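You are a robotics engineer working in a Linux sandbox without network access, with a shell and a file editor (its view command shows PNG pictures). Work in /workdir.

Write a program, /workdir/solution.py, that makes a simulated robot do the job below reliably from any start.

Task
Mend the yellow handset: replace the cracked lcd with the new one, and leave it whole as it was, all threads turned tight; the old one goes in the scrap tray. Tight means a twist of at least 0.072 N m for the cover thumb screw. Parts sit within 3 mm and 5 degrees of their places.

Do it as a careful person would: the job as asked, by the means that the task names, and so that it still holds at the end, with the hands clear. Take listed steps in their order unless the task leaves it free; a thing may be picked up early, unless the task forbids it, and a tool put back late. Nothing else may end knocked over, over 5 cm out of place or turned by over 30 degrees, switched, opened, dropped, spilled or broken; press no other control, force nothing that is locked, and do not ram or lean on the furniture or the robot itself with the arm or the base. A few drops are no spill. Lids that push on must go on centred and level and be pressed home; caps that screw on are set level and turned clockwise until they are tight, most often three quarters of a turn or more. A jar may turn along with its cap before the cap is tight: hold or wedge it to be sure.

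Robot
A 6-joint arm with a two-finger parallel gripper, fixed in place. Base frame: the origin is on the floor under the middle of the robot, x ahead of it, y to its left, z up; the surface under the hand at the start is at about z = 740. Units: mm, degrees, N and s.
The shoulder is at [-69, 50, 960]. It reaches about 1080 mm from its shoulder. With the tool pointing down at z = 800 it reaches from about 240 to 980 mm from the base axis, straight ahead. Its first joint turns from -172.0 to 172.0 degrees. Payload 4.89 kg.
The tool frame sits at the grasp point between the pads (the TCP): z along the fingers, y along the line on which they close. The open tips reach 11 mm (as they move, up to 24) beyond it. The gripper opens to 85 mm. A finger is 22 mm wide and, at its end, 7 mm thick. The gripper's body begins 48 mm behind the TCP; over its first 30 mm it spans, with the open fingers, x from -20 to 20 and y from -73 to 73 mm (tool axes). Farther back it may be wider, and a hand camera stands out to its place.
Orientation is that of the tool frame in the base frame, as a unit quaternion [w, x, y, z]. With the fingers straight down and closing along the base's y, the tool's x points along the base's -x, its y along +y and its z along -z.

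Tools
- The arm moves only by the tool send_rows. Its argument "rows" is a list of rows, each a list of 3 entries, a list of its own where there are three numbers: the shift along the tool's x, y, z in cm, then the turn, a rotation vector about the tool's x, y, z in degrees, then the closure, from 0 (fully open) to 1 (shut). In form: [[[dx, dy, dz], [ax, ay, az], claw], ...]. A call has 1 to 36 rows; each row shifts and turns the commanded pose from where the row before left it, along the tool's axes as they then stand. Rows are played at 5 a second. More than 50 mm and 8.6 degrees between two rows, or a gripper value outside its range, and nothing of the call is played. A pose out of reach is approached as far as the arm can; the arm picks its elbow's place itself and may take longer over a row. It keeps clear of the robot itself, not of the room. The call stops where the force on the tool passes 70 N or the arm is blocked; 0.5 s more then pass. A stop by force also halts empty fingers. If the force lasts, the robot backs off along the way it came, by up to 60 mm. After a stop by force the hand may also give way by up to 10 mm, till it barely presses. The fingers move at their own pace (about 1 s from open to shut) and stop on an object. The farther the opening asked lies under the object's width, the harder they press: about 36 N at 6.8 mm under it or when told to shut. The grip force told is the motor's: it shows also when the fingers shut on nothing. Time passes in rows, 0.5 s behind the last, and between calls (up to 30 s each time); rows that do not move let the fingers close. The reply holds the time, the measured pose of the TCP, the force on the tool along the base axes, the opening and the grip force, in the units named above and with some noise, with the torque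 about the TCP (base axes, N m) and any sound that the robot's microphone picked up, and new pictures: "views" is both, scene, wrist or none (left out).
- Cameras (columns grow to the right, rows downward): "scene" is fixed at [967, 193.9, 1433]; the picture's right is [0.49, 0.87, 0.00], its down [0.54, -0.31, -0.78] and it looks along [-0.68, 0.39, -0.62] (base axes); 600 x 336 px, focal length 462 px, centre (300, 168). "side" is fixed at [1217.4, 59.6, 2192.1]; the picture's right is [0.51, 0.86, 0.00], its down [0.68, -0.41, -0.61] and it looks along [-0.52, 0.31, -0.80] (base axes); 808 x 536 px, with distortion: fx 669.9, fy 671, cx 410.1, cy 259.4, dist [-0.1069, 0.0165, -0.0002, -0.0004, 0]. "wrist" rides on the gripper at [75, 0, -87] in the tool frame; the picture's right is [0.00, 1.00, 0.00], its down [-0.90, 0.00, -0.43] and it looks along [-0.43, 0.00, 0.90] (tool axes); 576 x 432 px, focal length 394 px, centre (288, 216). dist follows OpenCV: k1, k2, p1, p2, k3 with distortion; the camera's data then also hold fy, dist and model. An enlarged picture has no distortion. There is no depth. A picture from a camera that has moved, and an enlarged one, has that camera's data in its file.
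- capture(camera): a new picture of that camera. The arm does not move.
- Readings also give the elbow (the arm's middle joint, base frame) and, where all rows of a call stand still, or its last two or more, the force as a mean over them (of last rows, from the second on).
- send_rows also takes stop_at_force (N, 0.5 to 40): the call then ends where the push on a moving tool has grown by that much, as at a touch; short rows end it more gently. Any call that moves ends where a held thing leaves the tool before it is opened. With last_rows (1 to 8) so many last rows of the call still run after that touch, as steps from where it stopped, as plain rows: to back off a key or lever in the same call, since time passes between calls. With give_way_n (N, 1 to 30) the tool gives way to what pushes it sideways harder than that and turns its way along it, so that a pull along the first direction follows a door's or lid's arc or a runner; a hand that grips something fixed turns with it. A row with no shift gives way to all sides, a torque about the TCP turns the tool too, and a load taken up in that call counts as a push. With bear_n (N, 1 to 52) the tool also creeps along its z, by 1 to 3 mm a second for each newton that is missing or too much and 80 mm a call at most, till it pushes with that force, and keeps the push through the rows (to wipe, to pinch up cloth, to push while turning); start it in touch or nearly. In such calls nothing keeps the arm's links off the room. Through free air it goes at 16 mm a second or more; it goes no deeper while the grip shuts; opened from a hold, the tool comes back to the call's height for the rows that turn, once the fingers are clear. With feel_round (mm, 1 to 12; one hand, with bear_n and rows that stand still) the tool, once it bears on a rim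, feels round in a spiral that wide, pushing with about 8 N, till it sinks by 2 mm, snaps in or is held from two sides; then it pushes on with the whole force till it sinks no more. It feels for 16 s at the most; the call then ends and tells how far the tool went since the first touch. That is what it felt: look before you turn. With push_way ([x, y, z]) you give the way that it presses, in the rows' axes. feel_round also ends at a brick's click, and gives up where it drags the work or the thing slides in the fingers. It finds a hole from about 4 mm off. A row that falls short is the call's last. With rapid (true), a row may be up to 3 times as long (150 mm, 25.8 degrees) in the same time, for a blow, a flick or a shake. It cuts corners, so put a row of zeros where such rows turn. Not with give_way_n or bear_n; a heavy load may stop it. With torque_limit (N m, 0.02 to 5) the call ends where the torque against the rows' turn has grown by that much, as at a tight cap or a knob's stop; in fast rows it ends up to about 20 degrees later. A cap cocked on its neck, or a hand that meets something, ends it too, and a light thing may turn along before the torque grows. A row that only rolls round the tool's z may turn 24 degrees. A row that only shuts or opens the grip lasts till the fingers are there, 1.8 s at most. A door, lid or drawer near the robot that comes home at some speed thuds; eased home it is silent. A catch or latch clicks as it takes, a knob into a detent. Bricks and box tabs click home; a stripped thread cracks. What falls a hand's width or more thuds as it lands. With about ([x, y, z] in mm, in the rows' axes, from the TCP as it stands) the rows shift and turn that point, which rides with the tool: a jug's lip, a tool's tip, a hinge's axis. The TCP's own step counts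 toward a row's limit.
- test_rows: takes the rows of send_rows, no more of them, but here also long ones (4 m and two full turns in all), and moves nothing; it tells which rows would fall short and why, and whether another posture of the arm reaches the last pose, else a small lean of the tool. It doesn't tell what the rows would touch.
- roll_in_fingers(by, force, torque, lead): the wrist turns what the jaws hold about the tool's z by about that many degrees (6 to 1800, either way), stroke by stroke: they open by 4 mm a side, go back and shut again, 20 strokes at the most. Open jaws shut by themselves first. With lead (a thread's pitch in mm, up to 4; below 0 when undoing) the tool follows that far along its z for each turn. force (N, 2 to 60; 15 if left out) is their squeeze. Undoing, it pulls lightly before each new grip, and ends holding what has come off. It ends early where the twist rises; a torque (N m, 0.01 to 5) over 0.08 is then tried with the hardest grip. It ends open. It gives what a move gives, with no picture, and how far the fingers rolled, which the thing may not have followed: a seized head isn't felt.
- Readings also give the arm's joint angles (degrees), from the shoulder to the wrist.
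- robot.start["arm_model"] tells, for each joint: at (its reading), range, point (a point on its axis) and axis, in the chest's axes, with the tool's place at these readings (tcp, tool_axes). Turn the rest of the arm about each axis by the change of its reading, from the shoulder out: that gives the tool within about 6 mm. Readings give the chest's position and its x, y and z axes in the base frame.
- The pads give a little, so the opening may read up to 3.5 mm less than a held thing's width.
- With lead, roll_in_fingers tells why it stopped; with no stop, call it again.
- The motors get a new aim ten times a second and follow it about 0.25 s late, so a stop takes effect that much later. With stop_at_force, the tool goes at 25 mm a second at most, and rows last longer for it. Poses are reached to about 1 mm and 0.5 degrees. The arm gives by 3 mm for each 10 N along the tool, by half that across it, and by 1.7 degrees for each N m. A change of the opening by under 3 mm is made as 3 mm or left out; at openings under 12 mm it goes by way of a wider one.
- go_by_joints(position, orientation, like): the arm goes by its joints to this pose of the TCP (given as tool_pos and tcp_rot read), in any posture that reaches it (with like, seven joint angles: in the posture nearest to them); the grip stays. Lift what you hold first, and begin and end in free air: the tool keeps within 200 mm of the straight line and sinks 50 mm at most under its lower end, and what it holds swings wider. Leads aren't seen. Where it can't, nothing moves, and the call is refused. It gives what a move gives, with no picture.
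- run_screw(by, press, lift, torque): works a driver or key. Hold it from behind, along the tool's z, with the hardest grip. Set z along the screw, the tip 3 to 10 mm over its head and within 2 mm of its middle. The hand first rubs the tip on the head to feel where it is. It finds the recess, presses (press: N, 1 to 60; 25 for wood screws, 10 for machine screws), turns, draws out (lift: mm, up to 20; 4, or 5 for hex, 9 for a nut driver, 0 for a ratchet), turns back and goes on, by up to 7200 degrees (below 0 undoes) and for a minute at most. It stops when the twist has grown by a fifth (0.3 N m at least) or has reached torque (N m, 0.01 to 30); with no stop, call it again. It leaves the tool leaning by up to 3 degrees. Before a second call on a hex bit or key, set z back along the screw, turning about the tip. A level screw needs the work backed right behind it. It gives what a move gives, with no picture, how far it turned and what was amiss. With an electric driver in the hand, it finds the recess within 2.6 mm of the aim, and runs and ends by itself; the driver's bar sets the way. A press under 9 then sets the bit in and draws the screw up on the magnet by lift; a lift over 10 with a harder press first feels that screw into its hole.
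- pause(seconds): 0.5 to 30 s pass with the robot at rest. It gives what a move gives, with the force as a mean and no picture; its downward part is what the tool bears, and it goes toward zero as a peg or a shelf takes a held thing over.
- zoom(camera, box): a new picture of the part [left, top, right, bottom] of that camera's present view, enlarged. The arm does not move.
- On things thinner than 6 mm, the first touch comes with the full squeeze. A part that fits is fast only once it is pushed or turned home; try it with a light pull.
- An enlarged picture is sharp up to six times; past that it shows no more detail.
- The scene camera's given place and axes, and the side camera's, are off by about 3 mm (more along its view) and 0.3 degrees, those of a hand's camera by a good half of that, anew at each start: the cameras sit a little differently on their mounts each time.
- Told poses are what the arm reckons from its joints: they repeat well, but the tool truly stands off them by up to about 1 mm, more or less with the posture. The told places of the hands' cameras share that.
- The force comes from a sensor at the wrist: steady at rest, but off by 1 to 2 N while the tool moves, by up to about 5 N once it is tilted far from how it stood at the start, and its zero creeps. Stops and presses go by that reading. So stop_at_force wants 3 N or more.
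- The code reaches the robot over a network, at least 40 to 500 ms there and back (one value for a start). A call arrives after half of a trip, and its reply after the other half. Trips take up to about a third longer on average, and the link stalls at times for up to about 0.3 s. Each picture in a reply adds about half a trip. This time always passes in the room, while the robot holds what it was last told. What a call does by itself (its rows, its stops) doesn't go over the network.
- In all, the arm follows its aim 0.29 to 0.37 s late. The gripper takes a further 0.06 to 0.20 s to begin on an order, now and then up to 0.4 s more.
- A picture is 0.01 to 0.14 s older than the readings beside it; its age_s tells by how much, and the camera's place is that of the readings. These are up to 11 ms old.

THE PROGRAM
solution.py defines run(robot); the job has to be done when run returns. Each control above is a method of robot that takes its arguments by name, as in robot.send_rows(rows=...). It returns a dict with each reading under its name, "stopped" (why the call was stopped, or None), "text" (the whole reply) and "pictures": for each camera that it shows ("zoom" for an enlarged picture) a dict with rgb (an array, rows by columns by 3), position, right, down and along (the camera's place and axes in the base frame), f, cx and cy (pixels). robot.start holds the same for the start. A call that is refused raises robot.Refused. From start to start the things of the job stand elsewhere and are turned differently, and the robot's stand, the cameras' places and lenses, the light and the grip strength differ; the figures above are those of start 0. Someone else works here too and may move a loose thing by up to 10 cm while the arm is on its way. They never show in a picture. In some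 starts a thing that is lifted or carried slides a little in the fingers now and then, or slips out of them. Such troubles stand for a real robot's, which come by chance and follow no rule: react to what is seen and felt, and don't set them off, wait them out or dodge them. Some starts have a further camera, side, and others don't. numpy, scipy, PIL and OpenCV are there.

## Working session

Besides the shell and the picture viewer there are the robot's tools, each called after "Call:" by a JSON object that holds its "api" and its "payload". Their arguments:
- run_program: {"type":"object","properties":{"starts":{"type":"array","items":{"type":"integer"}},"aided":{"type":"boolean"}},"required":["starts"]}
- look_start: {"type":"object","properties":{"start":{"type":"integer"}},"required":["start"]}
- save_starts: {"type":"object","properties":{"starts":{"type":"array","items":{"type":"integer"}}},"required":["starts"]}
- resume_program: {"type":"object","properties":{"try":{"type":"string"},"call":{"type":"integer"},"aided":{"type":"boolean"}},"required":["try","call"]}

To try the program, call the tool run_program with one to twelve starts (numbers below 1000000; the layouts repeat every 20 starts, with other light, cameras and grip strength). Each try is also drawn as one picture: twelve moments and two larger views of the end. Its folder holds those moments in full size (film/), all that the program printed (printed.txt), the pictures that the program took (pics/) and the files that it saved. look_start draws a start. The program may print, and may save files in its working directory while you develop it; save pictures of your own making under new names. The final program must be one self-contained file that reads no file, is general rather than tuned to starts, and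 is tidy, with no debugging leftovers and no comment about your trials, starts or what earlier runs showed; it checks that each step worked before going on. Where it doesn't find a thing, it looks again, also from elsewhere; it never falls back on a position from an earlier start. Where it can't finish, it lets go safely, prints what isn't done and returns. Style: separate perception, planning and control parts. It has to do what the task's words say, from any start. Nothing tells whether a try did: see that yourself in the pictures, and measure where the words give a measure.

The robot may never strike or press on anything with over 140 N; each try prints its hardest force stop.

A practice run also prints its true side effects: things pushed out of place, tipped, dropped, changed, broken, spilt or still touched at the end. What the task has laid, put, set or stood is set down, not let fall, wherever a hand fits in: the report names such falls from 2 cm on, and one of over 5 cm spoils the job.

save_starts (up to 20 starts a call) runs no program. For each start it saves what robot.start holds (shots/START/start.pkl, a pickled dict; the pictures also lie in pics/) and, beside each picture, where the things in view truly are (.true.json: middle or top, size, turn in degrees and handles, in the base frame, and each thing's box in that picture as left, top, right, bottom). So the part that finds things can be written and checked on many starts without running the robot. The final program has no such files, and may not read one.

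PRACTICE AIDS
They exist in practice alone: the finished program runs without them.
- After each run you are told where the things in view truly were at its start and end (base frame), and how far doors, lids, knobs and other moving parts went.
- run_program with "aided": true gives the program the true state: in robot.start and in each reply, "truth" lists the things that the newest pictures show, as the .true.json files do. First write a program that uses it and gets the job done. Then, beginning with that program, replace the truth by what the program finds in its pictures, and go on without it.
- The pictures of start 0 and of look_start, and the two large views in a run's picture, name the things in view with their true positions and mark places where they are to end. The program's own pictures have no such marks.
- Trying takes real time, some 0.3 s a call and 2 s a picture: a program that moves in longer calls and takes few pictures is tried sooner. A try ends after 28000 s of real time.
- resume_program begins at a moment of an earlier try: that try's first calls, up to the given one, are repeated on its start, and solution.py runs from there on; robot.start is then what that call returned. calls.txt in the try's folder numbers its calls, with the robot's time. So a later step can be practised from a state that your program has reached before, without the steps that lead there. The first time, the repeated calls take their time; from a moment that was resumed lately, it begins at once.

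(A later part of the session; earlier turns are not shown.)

```bash
cd /workdir; sed -n 1,330p dev/src/f_job.py
```

```text
# ======================================================================================
# The job
# ======================================================================================

NOMINAL_TABLE = 740.0
SURVEY_POINTS = ((-120, -30), (170, -10), (0, -130), (-220, 60), (290, 40), (0, 110), (200, -160), (-200, -160))

PROBE_GAP = 8.0         # of the fingers, when their tips are to feel a height
ROLL_LIMIT = 165.0      # of the last joint, either way
TIGHT = 0.072           # N m


class Hands:
    """Finding, picking up and setting down: the skills that the steps of the job share."""

    def __init__(self, robot):
        self.arm = Arm(robot)
        self.kinematics = self.arm.kinematics
        self.cameras = Cameras(robot, self.arm)
        self.bench = None
        self.load = None    # the thing in the fingers
        self.held = None    # its pose in the tool's frame

    # ---- getting about

    def lowest_point(self, tool):
        points = hand_points(self.arm.gap)
        if self.load:
            points = np.r_[points, apply(self.held, self.load.hull)]
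        return apply(tool, points)[:, 2].min()

    def travel(self, target):
        """Go to a pose, over everything that stands along the way."""
        start = self.arm.aim
        radius = 50 if self.load and self.load.size[0] < 70 else 80
        floor = self.bench.ceiling(start, target, radius, self.load) + (HEADROOM if self.load else 20)
        ends = [raised(pose, max(0.0, floor - self.lowest_point(pose))) for pose in (start, target)]
        self.arm.go(*ends, target, pace=STEADY if self.load else BRISK)

    def clear_above(self, tool):
        """The pose straight above this one at which the hand and its load pass over all near it."""
        radius = 50 if self.load and self.load.size[0] < 70 else 80
        floor = self.bench.ceiling(tool, tool, radius, self.load) + HEADROOM
        return raised(tool, max(0.0, floor - self.lowest_point(tool)))

    def look_at(self, point, height, yaw, sideways=0.0):
        tool = plan_look(self.kinematics, point, height, yaw, sideways, self.bench)
        if tool is None:
            return None
        if not self.load:
            self.arm.claw = 0.0
        self.travel(tool)
        return self.cameras.view()

    def along_handset(self):
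        """The yaw along the handset that leaves the last joint the most room."""
        def roll(yaw):
            joints = self.kinematics.solve(level(apply(self.bench.handset, (0, 0, 100)), yaw) @ DOWN)
            return np.inf if joints is None else abs(joints[6]) + (yaw != yaws[0]) * 120
        yaws = [yaw_of(self.bench.handset) + turn for turn in (0, 180)]
        return min(yaws, key=roll)

    # ---- finding

    def spot_things(self, view, things, centre, radius):
        """Note roughly where those of the things lie that the view shows."""
        found = []
        for thing in things:
            for pose in search(view, thing, (*centre[:2], self.bench.table), radius):
                if thing in FITTINGS:
                    checked = best_fit(thing, [pose], [view], SAME_PLANE)
                    pose = checked and checked.pose
                if pose is not None and self.bench.within_workplace(pose):
                    self.bench.poses[thing] = pose
                    found.append(thing)
                    break
        return found

    def survey(self, wanted, least=1):
        """Look over the bench from above, from one place after another, till the wanted
        things are seen."""
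        missing = set(wanted)
        for count, (x, y) in enumerate(SURVEY_POINTS):
            if count >= least and not missing:
                break
            point = apply(self.bench.handset, (x, y, 0))
            view = self.look_at(point, 280, self.along_handset())
            if view is not None:
                self.bench.note_bare_table(view)
                unknown = {thing for thing in FITTINGS if thing not in self.bench.poses}
                missing -= set(self.spot_things(view, missing | unknown, point, 300))

    def look_closely(self, thing, pose):
        """Views of a thing from its left and from its right."""
        yaw = self.along_handset()
        if thing not in FITTINGS:
            yaw = min((yaw_of(pose) + turn for turn in (0, 180)), key=lambda other: abs(wrap(other - yaw)))
        views = [self.look_at(apply(pose, (0, 0, thing.face)), 105, yaw, side) for side in (-40, 40)]
        return [view for view in views if view is not None]

    def measure(self, thing, guess):
        """Look closely for a thing at or near the guess; its pose, or None."""
        views = self.look_closely(thing, guess)
        if not views:
            return None
        slack = SAME_PLANE if thing in FITTINGS else ANY_POSE
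        found = fit(thing, guess, views, slack)
        if merit(found) > 0.8 and max(offset(thing, found.pose, guess)) < 4:
            return self.come_to_rest(thing, found.pose, views)
        for rough in [pose for view in views for pose in search(view, thing, place_of(guess), 130, least=0.4)][:4]:
            if np.linalg.norm(rough[:2, 3] - guess[:2, 3]) > 15:
                views, guess = self.look_closely(thing, rough) or views, rough
            guesses = [rough] if thing in FITTINGS else stereo_guesses(thing, rough, self.bench.table, views)
            found = best_fit(thing, guesses, views, slack)
            if found is not None:
                return self.come_to_rest(thing, found.pose, views)
        return None

    def come_to_rest(self, thing, pose, views):
        """A thing that is found as good as flat in its seat or on the table is taken to be just
        that. The loose things next to it are measured anew, as they may be in the fingers' way."""
        if thing in FITTINGS:
            return pose
        centre = (*pose[:2, 3], self.bench.table)
        for other in (SHORT_REST, STAND, TRAY):
            guesses = [guess for view in views for guess in search(view, other, centre, 100, least=0.45)]
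            known = self.bench.poses.get(other)
            if known is not None and np.linalg.norm(place_of(known) - centre) < 100:
                guesses.append(known)
            found = best_fit(other, guesses, views, SAME_PLANE)
            if found is not None:
                self.bench.poses[other] = found.pose
        for height, within in ((self.bench.seat(thing)[2, 3], FLUSH), (self.bench.table, 2 * FLUSH)):
            if offset(thing, pose, laid_flat(pose, height))[1] < within:
                return fit(thing, laid_flat(pose, height), views, SAME_PLANE).pose
        return pose

    def locate(self, thing):
        """Where a thing is now: it is sought where it was last seen, then all over the bench."""
        for _ in range(3):
            if thing in self.bench.poses:
                pose = self.measure(thing, self.bench.poses[thing])
                if pose is not None:
                    self.bench.poses[thing] = pose
                    return pose
                del self.bench.poses[thing]
            self.survey([thing])
        raise Failure(f"the {thing.name} is not to be found")

    def confirm(self, thing):
        """One more look from where the hand is, since loose things may get moved."""
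        found = fit(thing, self.bench.poses[thing], [self.cameras.view()], SAME_PLANE)
        if found.support < 0.55 or offset(thing, found.pose, self.bench.poses[thing])[0] > 4:
            raise Setback(f"the {thing.name} is no longer where it was")
        self.bench.poses[thing] = found.pose
        return found.pose

    def feel_height(self, expected):
        """From above, touch what is expected at a height with the fingertips; its height, or None."""
        arm, reach = self.arm, tip_reach(PROBE_GAP)
        arm.claw = 1 - PROBE_GAP / FULL_GAP
        arm.go(at_height(arm.aim, expected + reach + 14))
        touched = arm.lower_to(expected + reach - 8, force=3.5, creep=20)
        height = arm.tool[2, 3] - reach
        arm.rise(HOVER)
        return height if touched else None

    # ---- picking up and setting down

    def take_hold(self, thing, grip, tool, squeeze=7, within=2.5):
        """From straight behind a tool pose, bring the open fingers there and shut them."""
        arm = self.arm
        arm.go(tool @ shift(z=-14), pace=2 * SLOW, within=CLOSELY)
        arm.feel(14 * tool[:3, 2], force=4)
        if place_of(inv(arm.tool) @ tool)[2] > 2.0:
            raise Setback(f"the fingers met something on their way to the {thing.name}")
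        if not arm.grasp(grip.width, squeeze, within):
            raise Setback(f"the fingers did not get hold of the {thing.name}")
        x, _, z = place_of(inv(arm.tool) @ tool)
        return shift(x, 0, z) @ inv(grip.tool)

    def pick(self, thing, grip):
        self.arm.claw = 1 - grip.opening / FULL_GAP
        self.travel(self.bench.poses[thing] @ grip.tool @ shift(z=-HOVER))
        self.held = self.take_hold(thing, grip, self.confirm(thing) @ grip.tool)
        self.load = thing
        self.lift_clear()
        self.check_load()

    def lift_clear(self):
        if not self.arm.draw_up_to(self.clear_above(self.arm.aim)[2, 3]):
            name = self.load.name
            self.arm.lower_to(self.arm.aim[2, 3] - 30, force=4, creep=30)
            self.let_go()
            raise Setback(f"the {name} is caught")

    def check_load(self):
        """See how the load lies in the fingers now."""
        if self.load not in SCREWS:
            self.held = fit_held(self.load, self.held, self.cameras.view())

    def carry_over(self, place):
        """Bring the load to right above a place; returns the tool pose that puts it there."""
        self.travel(self.clear_above(place @ inv(self.held)))
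        self.check_load()
        return place @ inv(self.held)

    def let_go(self):
        """Open the fingers, note where the load stays behind, and draw the hand away."""
        arm = self.arm
        if self.load:
            self.bench.poses[self.load] = arm.tool @ self.held
        self.load = None
        arm.jaws(min(FULL_GAP, arm.gap + 11))
        arm.go(arm.aim @ shift(z=-HOVER), pace=STEADY / 2)

    def set_down(self, place):
        """Lower the load at a place till it, or the fingers, rest on the floor there."""
        arm, thing = self.arm, self.load
        floor = self.bench.table if thing in SCREWS else place[2, 3]
        tool = self.carry_over(place)
        arm.go(self.clear_above(tool), pace=SLOW)
        height = tool[2, 3] + floor - self.lowest_point(tool)
        arm.lower_to(height - 5, force=3.5, creep=11)
        if arm.tool[2, 3] > height + 3.5:
            self.lift_clear()
            return False
        self.let_go()
        if thing not in SCREWS:
            self.bench.poses[thing] = laid_flat(self.bench.poses[thing], floor)
        return True

    def lay_on_table(self):
        """Set the load down on a free spot: a flat thing level, a screw as it is held."""
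        lie = self.held if self.load not in SCREWS else shift(*place_of(self.held)) @ DOWN
        for _ in range(4):
            spot = self.bench.plan_spot(self.load, lie, self.arm.tool @ lie)
            if self.set_down(spot @ inv(lie) @ self.held):
                return
            self.bench.note_obstacle(spot, self.load.size[0] / 2)
        raise Failure(f"the {self.load.name} cannot be set down")

    def pick_anyhow(self, thing):
        grip = self.bench.plan_grip(thing, self.bench.poses[thing], self.along_handset())
        if grip is None:
            raise Setback(f"there is no room for the fingers at the {thing.name}")
        self.pick(thing, grip)

    def move_to_table(self, thing):
        self.pick_anyhow(thing)
        self.lay_on_table()


class Repair(Hands):
    """The steps of the job. Each one looks first, so that it can be begun again."""

    def __init__(self, robot):
        super().__init__(robot)
        self.stowed = set()     # the screws that are in the stand

    def steps(self):
        yield "finding the handset", self.find_handset
        yield "looking over the bench", self.look_over_bench
        for screw in SCREWS:
            yield "taking out a thumb screw", lambda: self.take_out_screw(screw)
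        for thing in LAYERS:
            yield f"taking off the {thing.name}", lambda: self.lay_aside(thing)
        yield "scrapping the old LCD", self.scrap_old_lcd
        for thing in (NEW_LCD, *reversed(LAYERS)):
            yield f"fitting the {thing.name}", lambda: self.put_in(thing)
        for screw in SCREWS:
            yield "putting in a thumb screw", lambda: self.put_in_screw(screw)

    # ---- before the work

    def handset_candidates(self):
        """Places where the cameras see something like the back cover; pictures of it are among them."""
        centre = (300, 450, NOMINAL_TABLE + COVER.seat[2])
        for camera in self.cameras.fixed + ["wrist"]:
            yield from search(self.cameras.view(camera), COVER, centre, 650, least=0.5)
        for bearing in range(0, 121, 30):
            point = apply(spin(z=bearing), (680, 0, centre[2]))
            self.arm.go(plan_look(self.kinematics, point, 300, bearing))
            yield from search(self.cameras.view(), COVER, point, 300, least=0.5)

    def find_handset(self):
        arm = self.arm
        arm.claw = 0.0
        arm.rise(max(0.0, NOMINAL_TABLE + 310 - arm.aim[2, 3]))
        for rough in self.handset_candidates():
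            high = plan_look(self.kinematics, place_of(rough), 280, self.kinematics.bearing(rough))
            if high is None:
                continue
            arm.go(high)
            view = self.cameras.view()
            found = best_fit(COVER, search(view, COVER, place_of(rough), 80), [view], LEVEL)
            if found is not None:
                self.cameras.tint = view.tint
                return self.measure_handset(found.pose)
        raise Setback("the handset is not to be seen")

    def measure_handset(self, cover):
        """See the cover from three sides and feel its height. This also shows how the camera
        truly sits on the wrist."""
        views, poses = [], []
        for roll in (90, 0, -90):
            self.arm.go(self.kinematics.with_roll(apply(cover, (0, 0, 110)), roll))
            views.append(self.cameras.view())
            found = best_fit(COVER, search(views[-1], COVER, place_of(cover), 20), views[-1:], LEVEL)
            if found is None:
                raise Setback("the back cover cannot be measured")
            poses.append(found.pose)
        top = self.feel_height(poses[0][2, 3] + COVER.size[2])
        if top is None:
            raise Setback("the back cover is not at the height where it was seen")
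        cover, correction = calibrate(COVER, laid_flat(poses[0], top - COVER.size[2]), poses, views)
        self.cameras.mount = self.cameras.mount @ correction
        self.bench = Bench(self.kinematics, laid_flat(cover, cover[2, 3] - COVER.seat[2]))

    def look_over_bench(self):
        """Find the loose things; a new LCD that lies in the way is put down on its own."""
        self.survey([TRAY, NEW_LCD], least=3)
        pose = self.locate(NEW_LCD)
        stand = self.bench.poses.get(STAND)
        if stand is None or self.bench.on_jig(NEW_LCD) or np.linalg.norm(stand[:2, 3] - pose[:2, 3]) < 75:
            self.move_to_table(NEW_LCD)

    # ---- the layers of the handset

    def lay_aside(self, thing):
```

```bash
cd /workdir; sed -n 330,640p dev/src/f_job.py; cat dev/t12.py dev/x_drop.py
```

```text
    def lay_aside(self, thing):
        self.locate(thing)
        if self.bench.on_jig(thing) or tilt_of(self.bench.poses[thing]) > 2:
            self.move_to_table(thing)
        self.press_home()

    def press_home(self):
        """If the handset was pulled out of the jig's clips, press it back by its posts."""
        arm = self.arm
        for post in POSTS * arm.popped:
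            arm.claw = 1.0
            self.travel(level(apply(self.bench.handset, (post, 0, POST_TOP + HOVER + 10)), self.along_handset()) @ DOWN)
            if arm.lower_to(arm.aim[2, 3] - HOVER, force=3.5, creep=20):
                arm.press(25)
            arm.rise(HOVER)
        arm.popped = False

    def scrap_old_lcd(self):
        self.locate(TRAY)
        if self.bench.in_tray(self.locate(OLD_LCD)):
            return
        self.pick_anyhow(OLD_LCD)
        if not self.set_down(self.bench.plan_scrap_place(self.held, yaw_of(self.arm.tool @ self.held))):
            raise Setback("the old LCD met something above the tray's floor")
        if not self.bench.in_tray(self.locate(OLD_LCD)):
            raise Setback("the old LCD is not in the tray")

    def put_in(self, thing):
        seat = self.bench.seat(thing)
        if self.bench.in_seat(thing, self.locate(thing)):
            return
        grip = self.bench.plan_grip(thing, self.bench.poses[thing], self.along_handset(), to_seat=True)
        if grip is None:
            self.move_to_table(thing)
            raise Setback(f"the {thing.name} had to be laid flat first")
        self.pick(thing, grip)
        self.insert(seat)
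        self.let_go()
        if not self.bench.in_seat(thing, self.locate(thing)):
            raise Setback(f"the {thing.name} is not down in its seat")

    def insert(self, place):
        """Feel the load into a place that it fits closely."""
        for turn in (0, 0.4, -0.4):
            if self.arm.feel_in(self.carry_over(place @ spin(z=turn))):
                return
            self.lift_clear()
        raise Setback(f"the {self.load.name} does not go into its place")

    # ---- the thumb screws

    def upright(self, point, roll):
        """A screw's pose with its tip at a point, such that the usual grip on it has the last
        joint at the given angle."""
        grip = usual_grip(SCREWS[0], 0).tool
        return self.kinematics.with_roll(point + place_of(grip), roll) @ inv(grip)

    def grip_screw(self, screw, point, roll):
        grip = usual_grip(screw, 0)
        tool = self.upright(point, roll) @ grip.tool
        self.arm.claw = 1 - grip.opening / FULL_GAP
        self.travel(raised(tool, HOVER))
        self.held = self.take_hold(screw, grip, tool)

    def release_screw(self, screw, roll):
        """Let go of a screw that stands in a hole, and turn the last joint to an angle."""
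        self.arm.jaws(usual_grip(screw, 0).opening)
        self.arm.roll_to(roll)

    def regrip_screw(self, screw):
        if not self.arm.grasp(screw.size[1], squeeze=screw.size[1]):
            raise Setback("the fingers did not get hold of the screw")
        self.held = shift(x=-self.held[0, 3]) @ self.held

    def on_post(self, screw):
        return self.load is not screw and self.bench.in_seat(screw, self.bench.poses[screw], height=2 * SCREW_TRAVEL)

    def feel_screw(self, screw, roll):
        """Touch the head of a screw on its post; how much higher it stands than when tight."""
        seat = self.bench.seat(screw)
        top = apply(seat, (0, 0, screw.size[2]))
        self.travel(self.kinematics.with_roll(top + (0, 0, 45), roll))
        height = self.feel_height(top[2])
        if height is None:
            raise Failure("a thumb screw is missing from its post")
        self.bench.poses[screw] = raised(seat, height - top[2])
        return height - top[2]

    def screwed_out(self, screw):
        """How much higher the screw in the fingers stands than when tight."""
        return (self.arm.aim @ self.held)[2, 3] - self.bench.seat(screw)[2, 3]

    def hole(self, screw):
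        """Where the tip of a screw is when it stands in its hole of the stand."""
        stand = self.bench.poses[STAND]
        along = STAND_HOLES[SCREWS.index(screw)] * np.sign(stand[:3, 0] @ self.bench.handset[:3, 0])
        return apply(stand, (along, 0, STAND.size[2] - SCREW_SHANK))

    def unscrew(self, screw):
        arm = self.arm
        self.feel_screw(screw, ROLL_LIMIT)
        self.grip_screw(screw, place_of(self.bench.poses[screw]), ROLL_LIMIT)
        for _ in range(12):
            threaded = self.screwed_out(screw) < SCREW_TRAVEL - 0.5
            arm.roll_to(-ROLL_LIMIT, lead=SCREW_PITCH * threaded)
            if not threaded:
                turned = arm.aim
                if not arm.feel((0, 0, 3.5), force=4.5):
                    self.load = screw
                    return self.lift_clear()
                arm.follow([turned])
            self.release_screw(screw, ROLL_LIMIT)
            self.regrip_screw(screw)
        raise Failure("a thumb screw does not come off its thread")

    def stow_screw(self, screw):
        """Put the screw in the fingers into its hole of the stand."""
        self.carry_over(self.upright(self.hole(screw), -140))
        self.confirm(STAND)
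        self.insert(self.upright(self.hole(screw), -140))
        self.let_go()
        self.stowed.add(screw)

    def take_out_screw(self, screw):
        self.locate(STAND)
        if self.on_post(screw):
            self.unscrew(screw)
        if self.load is screw:
            self.stow_screw(screw)
        else:
            self.retrieve(screw)

    def fetch_screw(self, screw):
        """Take a screw from the stand. Two grips at right angles centre it in the fingers."""
        if screw not in self.stowed:
            self.retrieve(screw)
        self.locate(STAND)
        self.stowed.remove(screw)
        self.grip_screw(screw, self.hole(screw), -50)
        self.release_screw(screw, -140)
        self.regrip_screw(screw)
        self.load = screw
        self.lift_clear()

    def put_in_screw(self, screw):
        seat = self.bench.seat(screw)
        if self.on_post(screw):
            self.feel_screw(screw, -ROLL_LIMIT)
            self.grip_screw(screw, place_of(self.bench.poses[screw]), -ROLL_LIMIT)
        else:
            if self.load is not screw:
                self.fetch_screw(screw)
            self.insert(self.upright(apply(seat, (0, 0, SCREW_TRAVEL)), -ROLL_LIMIT))
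            self.load, self.bench.poses[screw] = None, raised(seat, SCREW_TRAVEL)
        self.run_down(screw)
        self.tighten(screw)
        self.let_go()
        if self.feel_screw(screw, self.arm.joints[6]) > 1.3:
            self.unscrew(screw)
            raise Setback("the screw got tight before it was down")

    def centre_on_post(self, screw):
        line = shift(*self.bench.seat(screw)[:2, 3] - self.arm.aim[:2, 3]) @ self.arm.aim
        self.arm.go(line, within=CLOSELY)

    def run_down(self, screw):
        """Turn the screw in till it begins to bear."""
        for stroke in range(12):
            if self.arm.roll_to(ROLL_LIMIT, lead=SCREW_PITCH * (self.screwed_out(screw) > 0), torque_limit=0.07):
                return
            self.release_screw(screw, -ROLL_LIMIT)
            if stroke == 0:
                self.centre_on_post(screw)
            self.regrip_screw(screw)
        raise Setback("the screw turns without getting tight")

    def tighten(self, screw):
        """Turn on in small steps till the twist stays, also with the wrist at rest."""
        arm = self.arm
        self.release_screw(screw, -100)
        self.centre_on_post(screw)
        idle = arm.resting_twist()
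        self.regrip_screw(screw)
        twists = [0.0, 0.0]
        for _ in range(25):
            arm.roll_to(arm.joints[6] + 8)
            twists.append(arm.twist - idle)
            if min(twists[-1], np.median(twists[-3:])) >= 1.4 * TIGHT:
                return
        if np.mean(twists[-8:]) < TIGHT:
            raise Setback("the screw does not get tight")

    # ---- a thumb screw that has fallen

    def measure_screw(self, screw, head):
        """Look closely at a place; the pose of the screw whose head is there, or None."""
        views = []
        for turn, side in ((0, -40), (0, 40), (90, 0)):
            view = self.look_at(head, 90, self.along_handset() + turn, side)
            if view is not None:
                views.append(self.cameras.enlarged(view, head, 20))
        score, pose = fit_screw(views, head) if len(views) > 1 else (0.0, None)
        return self.bench.settled(screw, pose) if score > 0.4 else None

    def find_screw(self, screw):
        """Go over the bench piece by piece, outward from where a screw was last known to be."""
        bench = self.bench
        last = level((*apply(bench.poses[screw], (0, 0, SCREW_HEAD))[:2], bench.table + 15), yaw_of(bench.handset))
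        ticks = np.arange(-400, 401, 50)
        pieces = [point for point in apply(last, sorted(lattice(ticks, ticks, [0]), key=np.linalg.norm))
                  if bench.within_workplace(shift(*point))]
        while pieces:
            view = self.look_at(pieces[0], 190, self.along_handset())
            shown = [view is not None and view.shows(point, 33) for point in pieces]
            sightings = []
            for point in itertools.compress(pieces, shown):
                places = bench.resting_places(screw, point, 26)
                sightings.append(seek_screw(self.cameras.enlarged(view, point, 45), places))
                if sightings[-1].score > 0.6:
                    break
            done = np.flatnonzero(shown)[:len(sightings)]
            pieces = [point for i, point in enumerate(pieces) if i and i not in done]
            for found in sorted(sightings, key=lambda found: -found.score):
                pose = self.measure_screw(screw, found.centre) if found.score > 0.45 else None
                if pose is not None:
                    bench.poses[screw] = pose
                    return pose
        raise Failure("a thumb screw has fallen and is not to be found")

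    def pick_fallen(self, screw, grip, within):
        tool = self.bench.poses[screw] @ grip.tool
        self.arm.claw = 1 - grip.opening / FULL_GAP
        self.travel(tool @ shift(z=-HOVER))
        self.held = self.take_hold(screw, grip, tool, grip.width, within)
        self.load = screw
        self.lift_clear()

    def retrieve(self, screw):
        """Find a screw that has fallen, and turn it up step by step till it stands in its hole."""
        bench = self.bench
        for _ in range(10):
            self.locate(STAND)
            pose, hole = self.find_screw(screw), self.hole(screw)
            if slant_of(pose) < 15 and np.linalg.norm(place_of(pose) - hole) < 3:
                bench.poses[screw] = shift(*hole)
                self.stowed.add(screw)
                return
            plan = bench.plan_turn(screw, hole)
            if plan is None:
                grip = bench.plan_plain_grip(screw)
                if grip is None:
                    raise Failure("there is no room for the fingers at a fallen thumb screw")
                self.pick_fallen(screw, grip, within=grip.width - 7)
                self.lay_on_table()
                continue
            bench.poses[screw], grip, place = plan
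            self.pick_fallen(screw, grip, within=2.5)
            if slant_of(place) > 1:
                self.set_down(place)
            else:
                self.insert(place)
                self.let_go()
        raise Failure("a fallen thumb screw cannot be stood up again")

    # ---- when a step goes wrong

    def make_safe(self):
        """Get the hand clear of the work, and set down what it holds unless that is an upright screw."""
        if self.load and self.arm.holding:
            self.lift_clear()
            if self.load not in SCREWS or slant_of(self.held) < 178:
                self.lay_on_table()
            return
        if self.load:
            self.bench.poses[self.load] = laid_flat(self.arm.tool @ self.held, self.bench.table)
            self.load = None
        self.let_go()

    def persist(self, name, step):
        for attempt in range(6):
            try:
                if attempt:
                    self.make_safe()
                return step()
            except Setback as trouble:
                print(f"While {name}: {trouble}.")
        raise Failure("it went wrong again and again")

    def withdraw(self):
        """Leave the work with empty fingers, whatever state it is in."""
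        with suppress(Failure, Setback):
            self.make_safe()
        with suppress(Setback):
            if self.load:
                self.arm.lower_to(self.bench.table, force=4, creep=60)
                self.let_go()
        with suppress(Setback):
            self.arm.rise(80)


def run(robot):
    repair = Repair(robot)
    for name, step in repair.steps():
        try:
            repair.persist(name, step)
        except (Failure, robot.Refused) as trouble:
            print(f"Not done, from {name} on: {trouble}.")
            break
    else:
        print("The handset is mended.")
    repair.withdraw()
# offline check of the screw matcher: t12.py [patch.py] RUNS...
exec(open('/workdir/dev/pt.py').read())
import re
args=sys.argv[1:]
while args and (args[0].endswith('.py') or '=' in args[0]):
    a=args.pop(0); exec(open(a).read() if a.endswith('.py') else a)
def bench_of(v):
    b=Bench(None,v.d['handset']); b.poses={THINGS[n]:p for n,p in v.d['poses'].items() if n in THINGS}
    b.poses.update(zip(SCREWS,v.d['screws'])); return b
tiles=[];trips=[]
for r in args:
    L=open(RUNS+r+'/log.txt').read()
    tiles+=[(r,int(n)) for n in re.findall(r'seek v(\d+)',L)]
    trips+=[(r,[int(x) for x in re.findall(r'v(\d+)',m)]) for m in re.findall(r'FITSCREW \[([^\]]*)\]',L)]
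def truths(v): return [(np.array(t['centre']),t['tilt']) for t in v.d['true_screws']]
def tile(job):
    r,n=job; v=lv(r,n); b=bench_of(v); p=v.d['point']
    ticks=np.arange(-26,26.1); P=p+lattice(ticks,ticks,[0])@b.handset[:3,:3].T
    b.poses={k:q for k,q in b.poses.items() if k not in SCREWS}; P[:,2]=b.floor_under(P)+7
    f=seek_screw(v,P); near=[c for c,_ in truths(v) if np.abs((c-p)@b.handset[:3,:3])[:2].max()<24]
    hit=any(np.linalg.norm((c-f.centre)[:2])<8 for c,_ in truths(v))
    return ('hit' if hit else 'MISS' if near else 'neg'),round(float(f.score),2),r[:3],n
def trip(job):
    r,ns=job; vs=[lv(r,n) for n in ns]; s,T=fit_screw(vs,vs[0].d['point']); c,t=min(truths(vs[0]),key=lambda e:np.linalg.norm(e[0]-apply(T,(0,0,8))))
    d=np.linalg.norm(c-apply(T,(0,0,8))); near=np.linalg.norm(c-vs[0].d['point'])<9
    return ('hit' if d<2 and abs(slant_of(T)-t)<10 else 'MISS' if near else 'neg'),round(float(s),2),r[:3],ns[0]
from multiprocessing import Pool
cv2.setNumThreads(1)
with Pool(2) as pool:
    for name,f,jobs in (('tiles',tile,tiles),('triples',trip,trips)):
        if name in globals().get('SKIP',''): continue
        t=time.time(); res=pool.map(f,jobs)
        print(name,len(jobs),f'{(time.time()-t)*2/max(1,len(jobs)):.1f}s each')
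        print('  hits',[x[1:] for x in sorted(x for x in res if x[0]=='hit')][:7], 'median',np.median([x[1] for x in res if x[0]=='hit']))
        print('  miss',[x[1:] for x in res if x[0]=='MISS'])
        print('  neg ',[x[1:] for x in sorted((x for x in res if x[0]=='neg'),reverse=True)][:7])

def _exp(robot, seed=0, count=4):
    job = Repair(robot); arm = job.arm; rng = np.random.default_rng(_SEED)
    for n in range(_COUNT):
        screw = SCREWS[rng.integers(2)]
        try:
            job.fetch_screw(screw)
            hole = job.hole(screw); post = place_of(job.bench.seat(screw))
            share = rng.uniform(*_SHARE); pt = hole + share * (post - hole); pt[2] = job.bench.table + 59
            tool = job.upright(pt, -150) @ inv(job.held)
            arm.go(at_height(arm.aim, tool[2, 3]), pace=STEADY)
            way = arm.way_to(tool, STEADY); arm.follow(way[:-2] or [arm.aim])
            log('=== INJECT', n, f'{share:.2f}')
            arm.claw = 1 - 19 / 85; arm.holding = None; arm.follow(way[-2:])
            job.make_safe(); t0 = _S['t']
            job.persist('retrieving', lambda: job.retrieve(screw))
            _bi.print(n, f'share {share:.2f} retrieved in {_S["t"] - t0:.0f} s', _trs())
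        except (Failure, Setback) as e:
            _bi.print(n, 'FAILED', repr(e), _trs()); break
    arm.rise(80)
_run = _exp

if globals().get('_GUIDED'):
    _find = Repair.find_screw
    def _fg(self, screw):
        other = [s for s in SCREWS if s is not screw][0]
        far = lambda t: np.linalg.norm(np.array(t['centre']) - apply(self.bench.poses[other], (0, 0, 8)))
        self.look_at(place_of(self.bench.poses[screw]), 260, self.along_handset())
        if max(map(far, _S['screws']), default=0) < 8:
            for cam in self.cameras.fixed: self.cameras.view(cam)
        c = np.array(max(_S['screws'], key=far)['centre']); rng = np.random.default_rng(_S['calls'])
        p = c + (*rng.uniform(-22, 22, 2), 0); p[2] = self.bench.table + 15
        view = self.look_at(p + (*rng.uniform(-40, 40, 2), 0), 190, self.along_handset())
        seek_screw(self.cameras.enlarged(view, p, 45), self.bench.resting_places(screw, p, 26))
        pose = self.measure_screw(screw, c + rng.uniform(-2, 2, 3))
        if pose is None: raise Setback('not measured')
        self.bench.poses[screw] = pose
        return pose
    Repair.find_screw = _fg
```

```bash
cd /workdir; diff dev/src_032/c_perception.py dev/src/c_perception.py; cat /tmp/pa.py /tmp/flip.py dev/pt.py; nproc
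```

```text
278,279c278,280
< def edge_maps(view, tolerance):
<     """For each direction, how clearly an edge runs that way within so many pixels of each pixel."""
---
> def edge_maps(view, scale, tolerance):
>     """For each direction, how clearly an edge runs that way within a tolerance of each pixel.
>     The scale is in pixels a mm."""
281,292c282,293
<     gx, gy = (cv2.Sobel(logs, cv2.CV_32F, *order) for order in ((1, 0), (0, 1)))
<     blur = max(0.5, 0.4 * tolerance)
<     a, b, power = (cv2.GaussianBlur(term.mean(-1), (0, 0), blur)
<                    for term in (gx * gx - gy * gy, 2 * gx * gy, gx * gx + gy * gy))
<     strength = power / (power + 6 * np.median(power) + 1e-9)
<     disc = cv2.getStructuringElement(cv2.MORPH_ELLIPSE, (2 * int(tolerance) + 1,) * 2)
<     maps = []
<     for twice in np.arange(EDGE_BINS) * 2 * np.pi / EDGE_BINS:
<         agreement = (a * np.cos(twice) + b * np.sin(twice)).clip(max=0) / (power + 1e-9)
<         clearness = cv2.dilate((strength * np.square(np.square(agreement))).astype(np.float32), disc)
<         maps.append(cv2.GaussianBlur(clearness, (0, 0), blur) * view.clear)
<     return np.array(maps)
---
>     length, width, half = 0.7 * scale, max(0.8, 0.13 * scale), int(1.8 * scale)
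>     y, x = np.mgrid[-half:half + 1, -half:half + 1]
>     powers = []
>     for angle in np.arange(EDGE_BINS) * np.pi / EDGE_BINS:
>         along, across = x * np.cos(angle) + y * np.sin(angle), y * np.cos(angle) - x * np.sin(angle)
>         kernel = across * np.exp(-0.5 * ((along / length) ** 2 + (across / width) ** 2))
>         powers.append(np.square(cv2.filter2D(logs, -1, kernel / np.abs(kernel).sum())).mean(-1))
>     strongest = np.max(powers, axis=0)
>     clearness = powers / (strongest + 4 * np.median(strongest) + 1e-12)
>     disc = cv2.getStructuringElement(cv2.MORPH_ELLIPSE, (2 * int(tolerance * scale) + 1,) * 2)
>     blur = max(0.5, 0.4 * tolerance * scale)
>     return np.array([cv2.GaussianBlur(cv2.dilate(each, disc), (0, 0), blur) * view.clear for each in clearness])
295,297c296,298
< def screw_outline(axis, eye):
<     """The edges of a screw as seen from a direction: points, measured from the middle of its
<     head, and the piece of edge that each of them stands for."""
---
> def screw_edges(axis, eye):
>     """The edges of a screw as seen from a direction, those of its shank last: points, measured
>     from the middle of its head; their directions; and how many of them are on the head."""
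303,312c304,313
<     points, pieces = [], []
<     for end in (1, -1):
<         shown = ring[(end * facing > 0.1) | (ring @ front > 0)]
<         points += list(4.4 * end * axis + 7.4 * shown)
<         pieces += list(2.3 * np.cross(axis, shown))
<     lines = [(along, 7.4) for along in (-3.3, -1.1, 1.1, 3.3)]
<     lines += [(-4.5 - out, 1.8) for out in (1.5, 3, 4.5) if out * (front @ eye) > 7.4 * facing]
<     points += [along * axis + sign * radius * side for along, radius in lines for sign in (1, -1)]
<     pieces += [2.3 * axis] * (2 * len(lines))
<     return np.array(points), np.array(pieces)
---
>     tangents = np.cross(axis, ring)
>     edges = [(4.4 * end * axis + 7.4 * out, tangent) for end in (1, -1) for out, tangent in zip(ring, tangents)
>              if end * facing > 0.1 or out @ front > 0]
>     edges += [(along * axis + 7.4 * out, axis) for along in (-3.3, -1.1, 1.1, 3.3) for out in (side, -side)]
>     edges += [(along * axis + 7.4 * out, axis) for along in (-2, 2) for out in ring[[2, 4, 5, 7]]]     # knurls
>     on_head = len(edges)
>     hidden = 7.4 * facing / (front @ eye + 1e-9)     # so much of the shank lies behind the head
>     edges += [(1.8 * out - (4.5 + far) * axis, axis) for far in (1, 2.3, 3.6, 5) for out in (side, -side) if far > hidden]
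>     edges += [(1.2 * ring[i] - 11 * axis, tangents[i]) for i in range(10, 20, 3) if hidden < 6]
>     return *map(np.array, zip(*edges)), on_head
316c317
<     """How well a screw's outline fits a narrow view, for each axis at each centre."""
---
>     """How well a screw fits a narrow view, for each axis at each centre: about 1 at best."""
319,320c320,322
<     maps = edge_maps(view, tolerance * view.focal[0] / np.linalg.norm(eye))
<     pixels = view.project(centres) - view.project(middle)
---
>     scale = view.focal[0] / np.linalg.norm(eye)
>     maps = edge_maps(view, scale, tolerance) - 0.5
>     pixels = view.project(centres)
324,330c326,335
<         points, pieces = screw_outline(axis, eye / np.linalg.norm(eye))
<         start, end = (view.project(middle + points + half * pieces) for half in (-0.5, 0.5))
<         lengths = np.linalg.norm(end - start, axis=1)
<         bins = np.round(np.arctan2(*(end - start).T[::-1]) / np.pi * EDGE_BINS).astype(int) % EDGE_BINS
<         x, y = np.moveaxis((pixels[:, None] + (start + end) / 2).round().astype(int).clip(0, limits), -1, 0)
<         scores.append(maps[bins, y, x] @ lengths / lengths.sum())
<     return np.array(scores)
---
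>         points, runs, on_head = screw_edges(axis, eye / np.linalg.norm(eye))
>         at = view.project(middle + points)
>         runs = view.project(middle + points + runs) - at
>         lengths = np.linalg.norm(runs, axis=1)
>         bins = np.round(np.arctan2(runs[:, 1], runs[:, 0]) / np.pi * EDGE_BINS).astype(int) % EDGE_BINS
>         x, y = np.moveaxis((pixels[:, None] + at - view.project(middle)).round().astype(int).clip(0, limits), -1, 0)
>         scores.append(0.5 + maps[bins, y, x] @ lengths / lengths[:on_head].sum())
>     colourless = np.linalg.norm(chroma(view.rgb) - (-0.04, 0.1), axis=-1) < 0.28
>     share = view.sample(cv2.blur(colourless.astype(np.float32), (int(11 * scale),) * 2), centres[None])[0]
>     return np.array(scores) * np.minimum(1.0, share / 0.7)
K=4; PW=4; ALONG=0.7; STRIPES=1; NEUT=1
def edge_maps(view, scale, tolerance):
    logs = np.log(view.rgb + 8.0)
    half = int(2.5 * ALONG * scale)
    y, x = np.mgrid[-half:half + 1, -half:half + 1]
    powers = []
    for angle in np.arange(EDGE_BINS) * np.pi / EDGE_BINS:
        along, across = x * np.cos(angle) + y * np.sin(angle), y * np.cos(angle) - x * np.sin(angle)
        kernel = across * np.exp(-0.5 * (along / (ALONG * scale)) ** 2 - 0.5 * (across / max(0.8,0.13*scale)) ** 2)
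        powers.append(np.square(cv2.filter2D(logs, -1, kernel / np.abs(kernel).sum())).mean(-1))
    powers = np.array(powers)
    reach = max(1, int(0.4*scale))
    around = cv2.dilate(powers.max(0), np.ones((2*reach+1,)*2)) if NMS else powers.max(0)
    clearness = powers / (around + K * np.median(powers.max(0)))
    disc = cv2.getStructuringElement(cv2.MORPH_ELLIPSE, (2 * int(tolerance*scale) + 1,) * 2)
    return np.array([cv2.GaussianBlur(cv2.dilate(m ** PW if PW!=1 else m, disc), (0, 0), max(0.5, 0.4 * tolerance*scale)) * view.clear for m in clearness])
PW=1; NMS=0
_so=screw_outline
def screw_outline(axis, eye):
    p,q=_so(axis,eye)
    if not STRIPES: return p,q
    side = np.cross(axis, eye); side /= np.linalg.norm(side) + 1e-9; front=np.cross(side,axis)
    e=[along*axis+7.4*(np.cos(a)*front+np.sin(a)*side) for along in (-2,2) for a in np.radians((-45,-15,15,45))]
    return np.r_[p,e],np.r_[q,[2.3*axis]*len(e)]
def screw_scores(view, centres, axes, tolerance):
    middle = centres.mean(0)
    eye = place_of(view.pose) - middle
    scale = view.focal[0] / np.linalg.norm(eye)
    maps = edge_maps(view, scale, tolerance)
    pixels = view.project(centres) - view.project(middle)
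    limits = np.array(view.clear.shape[::-1]) - 1
    scores = []
    for axis in axes:
        points, pieces = screw_outline(axis, eye / np.linalg.norm(eye))
        start, end = (view.project(middle + points + half * pieces) for half in (-0.5, 0.5))
        lengths = np.linalg.norm(end - start, axis=1)
        bins = np.round(np.arctan2(*(end - start).T[::-1]) / np.pi * EDGE_BINS).astype(int) % EDGE_BINS
        x, y = np.moveaxis((pixels[:, None] + (start + end) / 2).round().astype(int).clip(0, limits), -1, 0)
        scores.append(maps[bins, y, x] @ lengths / lengths.sum())
    if not NEUT: return np.array(scores)
    neutral = cv2.blur((np.linalg.norm(chroma(view.rgb)-(-0.04,0.1),axis=-1) < 0.28).astype(np.float32), (int(11*scale),)*2)
    x, y = view.project(centres).round().astype(int).clip(0, limits).T
    return np.array(scores) * np.minimum(1, neutral[y, x] / 0.7)
exec(open('/workdir/dev/t12.py').read().split("from multiprocessing")[0])
def fl(job):
    r,ns=job; vs=[lv(r,n) for n in ns]; s,T=fit_screw(vs,vs[0].d['point'])
    if s<0.65: return None
    c=apply(T,(0,0,SCREW_HEAD)); t=np.arange(-1.5,1.6,.5); P=c+lattice(t,t,t); a=T[:3,2]
    tc,tt=min(truths(vs[0]),key=lambda e:np.linalg.norm(e[0]-apply(T,(0,0,8))))
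    return f"{r} {ns[0]} slant {slant_of(T):.0f}/{tt} err {apply(T,(0,0,8))-tc} {s:.2f} flipped {best_screw(vs,P,np.array([-a]),0.5).score:.2f}"
from multiprocessing import Pool
with Pool(2) as p: print('\n'.join(x for x in p.map(fl,trips) if x))
# offline helpers
import sys,pickle,time,glob,json
exec(''.join(open(f).read() for f in sorted(glob.glob('/workdir/dev/src/[a-d]_*.py'))))
np.set_printoptions(precision=2,suppress=True,linewidth=200)
RUNS='/workdir/runs/'
MOUNT=np.eye(4); MOUNT[:3,3]=75,0,-87
_a=np.radians(25.4); MOUNT[:3,:3]=np.array([[0,1,0],[-np.cos(_a),0,-np.sin(_a)],[-np.sin(_a),0,np.cos(_a)]]).T
def mkview(f,gap=85,tint=None,corr=np.eye(4)):
    d=pickle.load(open(RUNS+f+'.pkl','rb')); p=d['pic']; c=camera_pose(p)
    v=View(p,c@corr,table_tint(p['rgb']) if tint is None else tint); v.tool=c@inv(MOUNT); v.hide_fingers(v.tool,gap); v.rep=d['rep']; v.raw=p['rgb']; return v
def tint_of(f): return table_tint(pickle.load(open(RUNS+f+'.pkl','rb'))['pic']['rgb'])
PAL={0:(0,0,0),TABLE:(120,160,190),GREY:(230,230,230),DARK:(60,60,60),YELLOW:(0,230,255),ORANGE:(0,130,255),RED:(0,0,220),GREEN:(0,200,0),CYAN:(220,200,0),BLUE:(255,0,0),OTHER:(255,0,255)}
def classes(v):
    o=np.zeros(v.rgb.shape,'u1')
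    for k,c in PAL.items(): o[v.colours==k]=c
    return o
def draw(v,items,s=1,mask=True):
    im=v.raw[:,:,::-1].copy(); im=(255*(im/255.)**0.7).astype('u1')
    if mask: im[v.clear==0]=im[v.clear==0]//2+np.array([60,0,60],'u1')
    im=cv2.resize(im,None,fx=s,fy=s,interpolation=cv2.INTER_CUBIC)
    for th,T in items:
        pts,tg,ac,n=match_edges(v,th.edges,T,0.8)
        for p in v.project(apply(T,th.edges.points)): cv2.circle(im,tuple(np.round((p+.5)*s-.5).astype(int)),0 if s==1 else 1,(0,0,255),-1)
        pp=v.project(apply(T,pts)); ok=np.abs(((pp-tg)*ac).sum(1))<0.5
        for p in pp[ok]: cv2.circle(im,tuple(np.round((p+.5)*s-.5).astype(int)),0 if s==1 else 1,(0,255,0),-1)
    return im
def mont(ims,cols,out='/workdir/pics/m1.png'):
    h=max(i.shape[0] for i in ims); w=max(i.shape[1] for i in ims)
    ims=[np.pad(i,((0,h-i.shape[0]),(0,w-i.shape[1]),(0,0))) for i in ims]
    while len(ims)%cols: ims.append(ims[0]*0)
    cv2.imwrite(out,np.vstack([np.hstack(ims[i:i+cols]) for i in range(0,len(ims),cols)]))
def show(T): 
    r=turn_of(spin(z=-yaw_of(T))@T); return f"{place_of(T)} yaw {yaw_of(T):.2f} tilt {r[0]:.1f},{r[1]:.1f}"
def sf(f): return f"{show(f.pose)} sup {f.support:.2f} seen {f.seen:.2f}"
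def resid(th,pairs,verbose=True):
    # mean signed miss per straight/round edge group: positive = found edge lies outside the model's
    E=th.edges; keys=[]
    for p,n in zip(E.points,E.normals):
        keys.append((round(float(n[0])),round(float(n[1])),round(float(p@n),1),float(p[2])) if max(abs(n))>0.9999 else ('circ',int(np.sign(n[0]))*(abs(n[0])>.7),int(np.sign(n[1]))*(abs(n[1])>.7),round(p[0]/20)))
    out={}
    for v,T in pairs:
        pts,tg,ac,_=match_edges(v,E,T,0.8); m=-((v.project(apply(T,pts))-tg)*ac).sum(1); d={}
        for p,mm in zip(pts,m):
            k=keys[int(np.argmin(np.abs(E.points-p).sum(1)))]; d.setdefault(k,[]).append(mm)
        for k in dict.fromkeys(keys): out.setdefault(k,[]).append(np.median(d[k]) if len(d.get(k,[]))>=3 else np.nan)
    for k,v in out.items():
        if not np.all(np.isnan(v)): print('  ',k,np.array(v))
def lv(run,n,corr=None):
    d=pickle.load(open(f'{RUNS}{run}/v{n:03d}.pkl','rb')); p=d['pic']; told=camera_pose(p)
    v=View(p,d['pose'] if corr is None else told@corr,d['tint']); v.raw=p['rgb']; v.d=d; v.tool=d['tool']; v.told=told
    v.clear=np.unpackbits(d['clear'])[:v.clear.size].reshape(v.clear.shape); v.truth={t['name']:t for t in d['truth'] or []}; return v
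def collected(run):
    out={}
    for l in open(f'{RUNS}{run}/log.txt'):
        if 'COLLECTED' in l:
            w=l.split('COLLECTED ')[1].strip(); out.setdefault(w[:-5],[]).append(int(w[-3:]))
    return out
THINGS={t.name:t for t in (COVER,CHASSIS,BOARD,NEW_LCD,OLD_LCD,STAND,TRAY,SHORT_REST,LONG_REST)}
2
```

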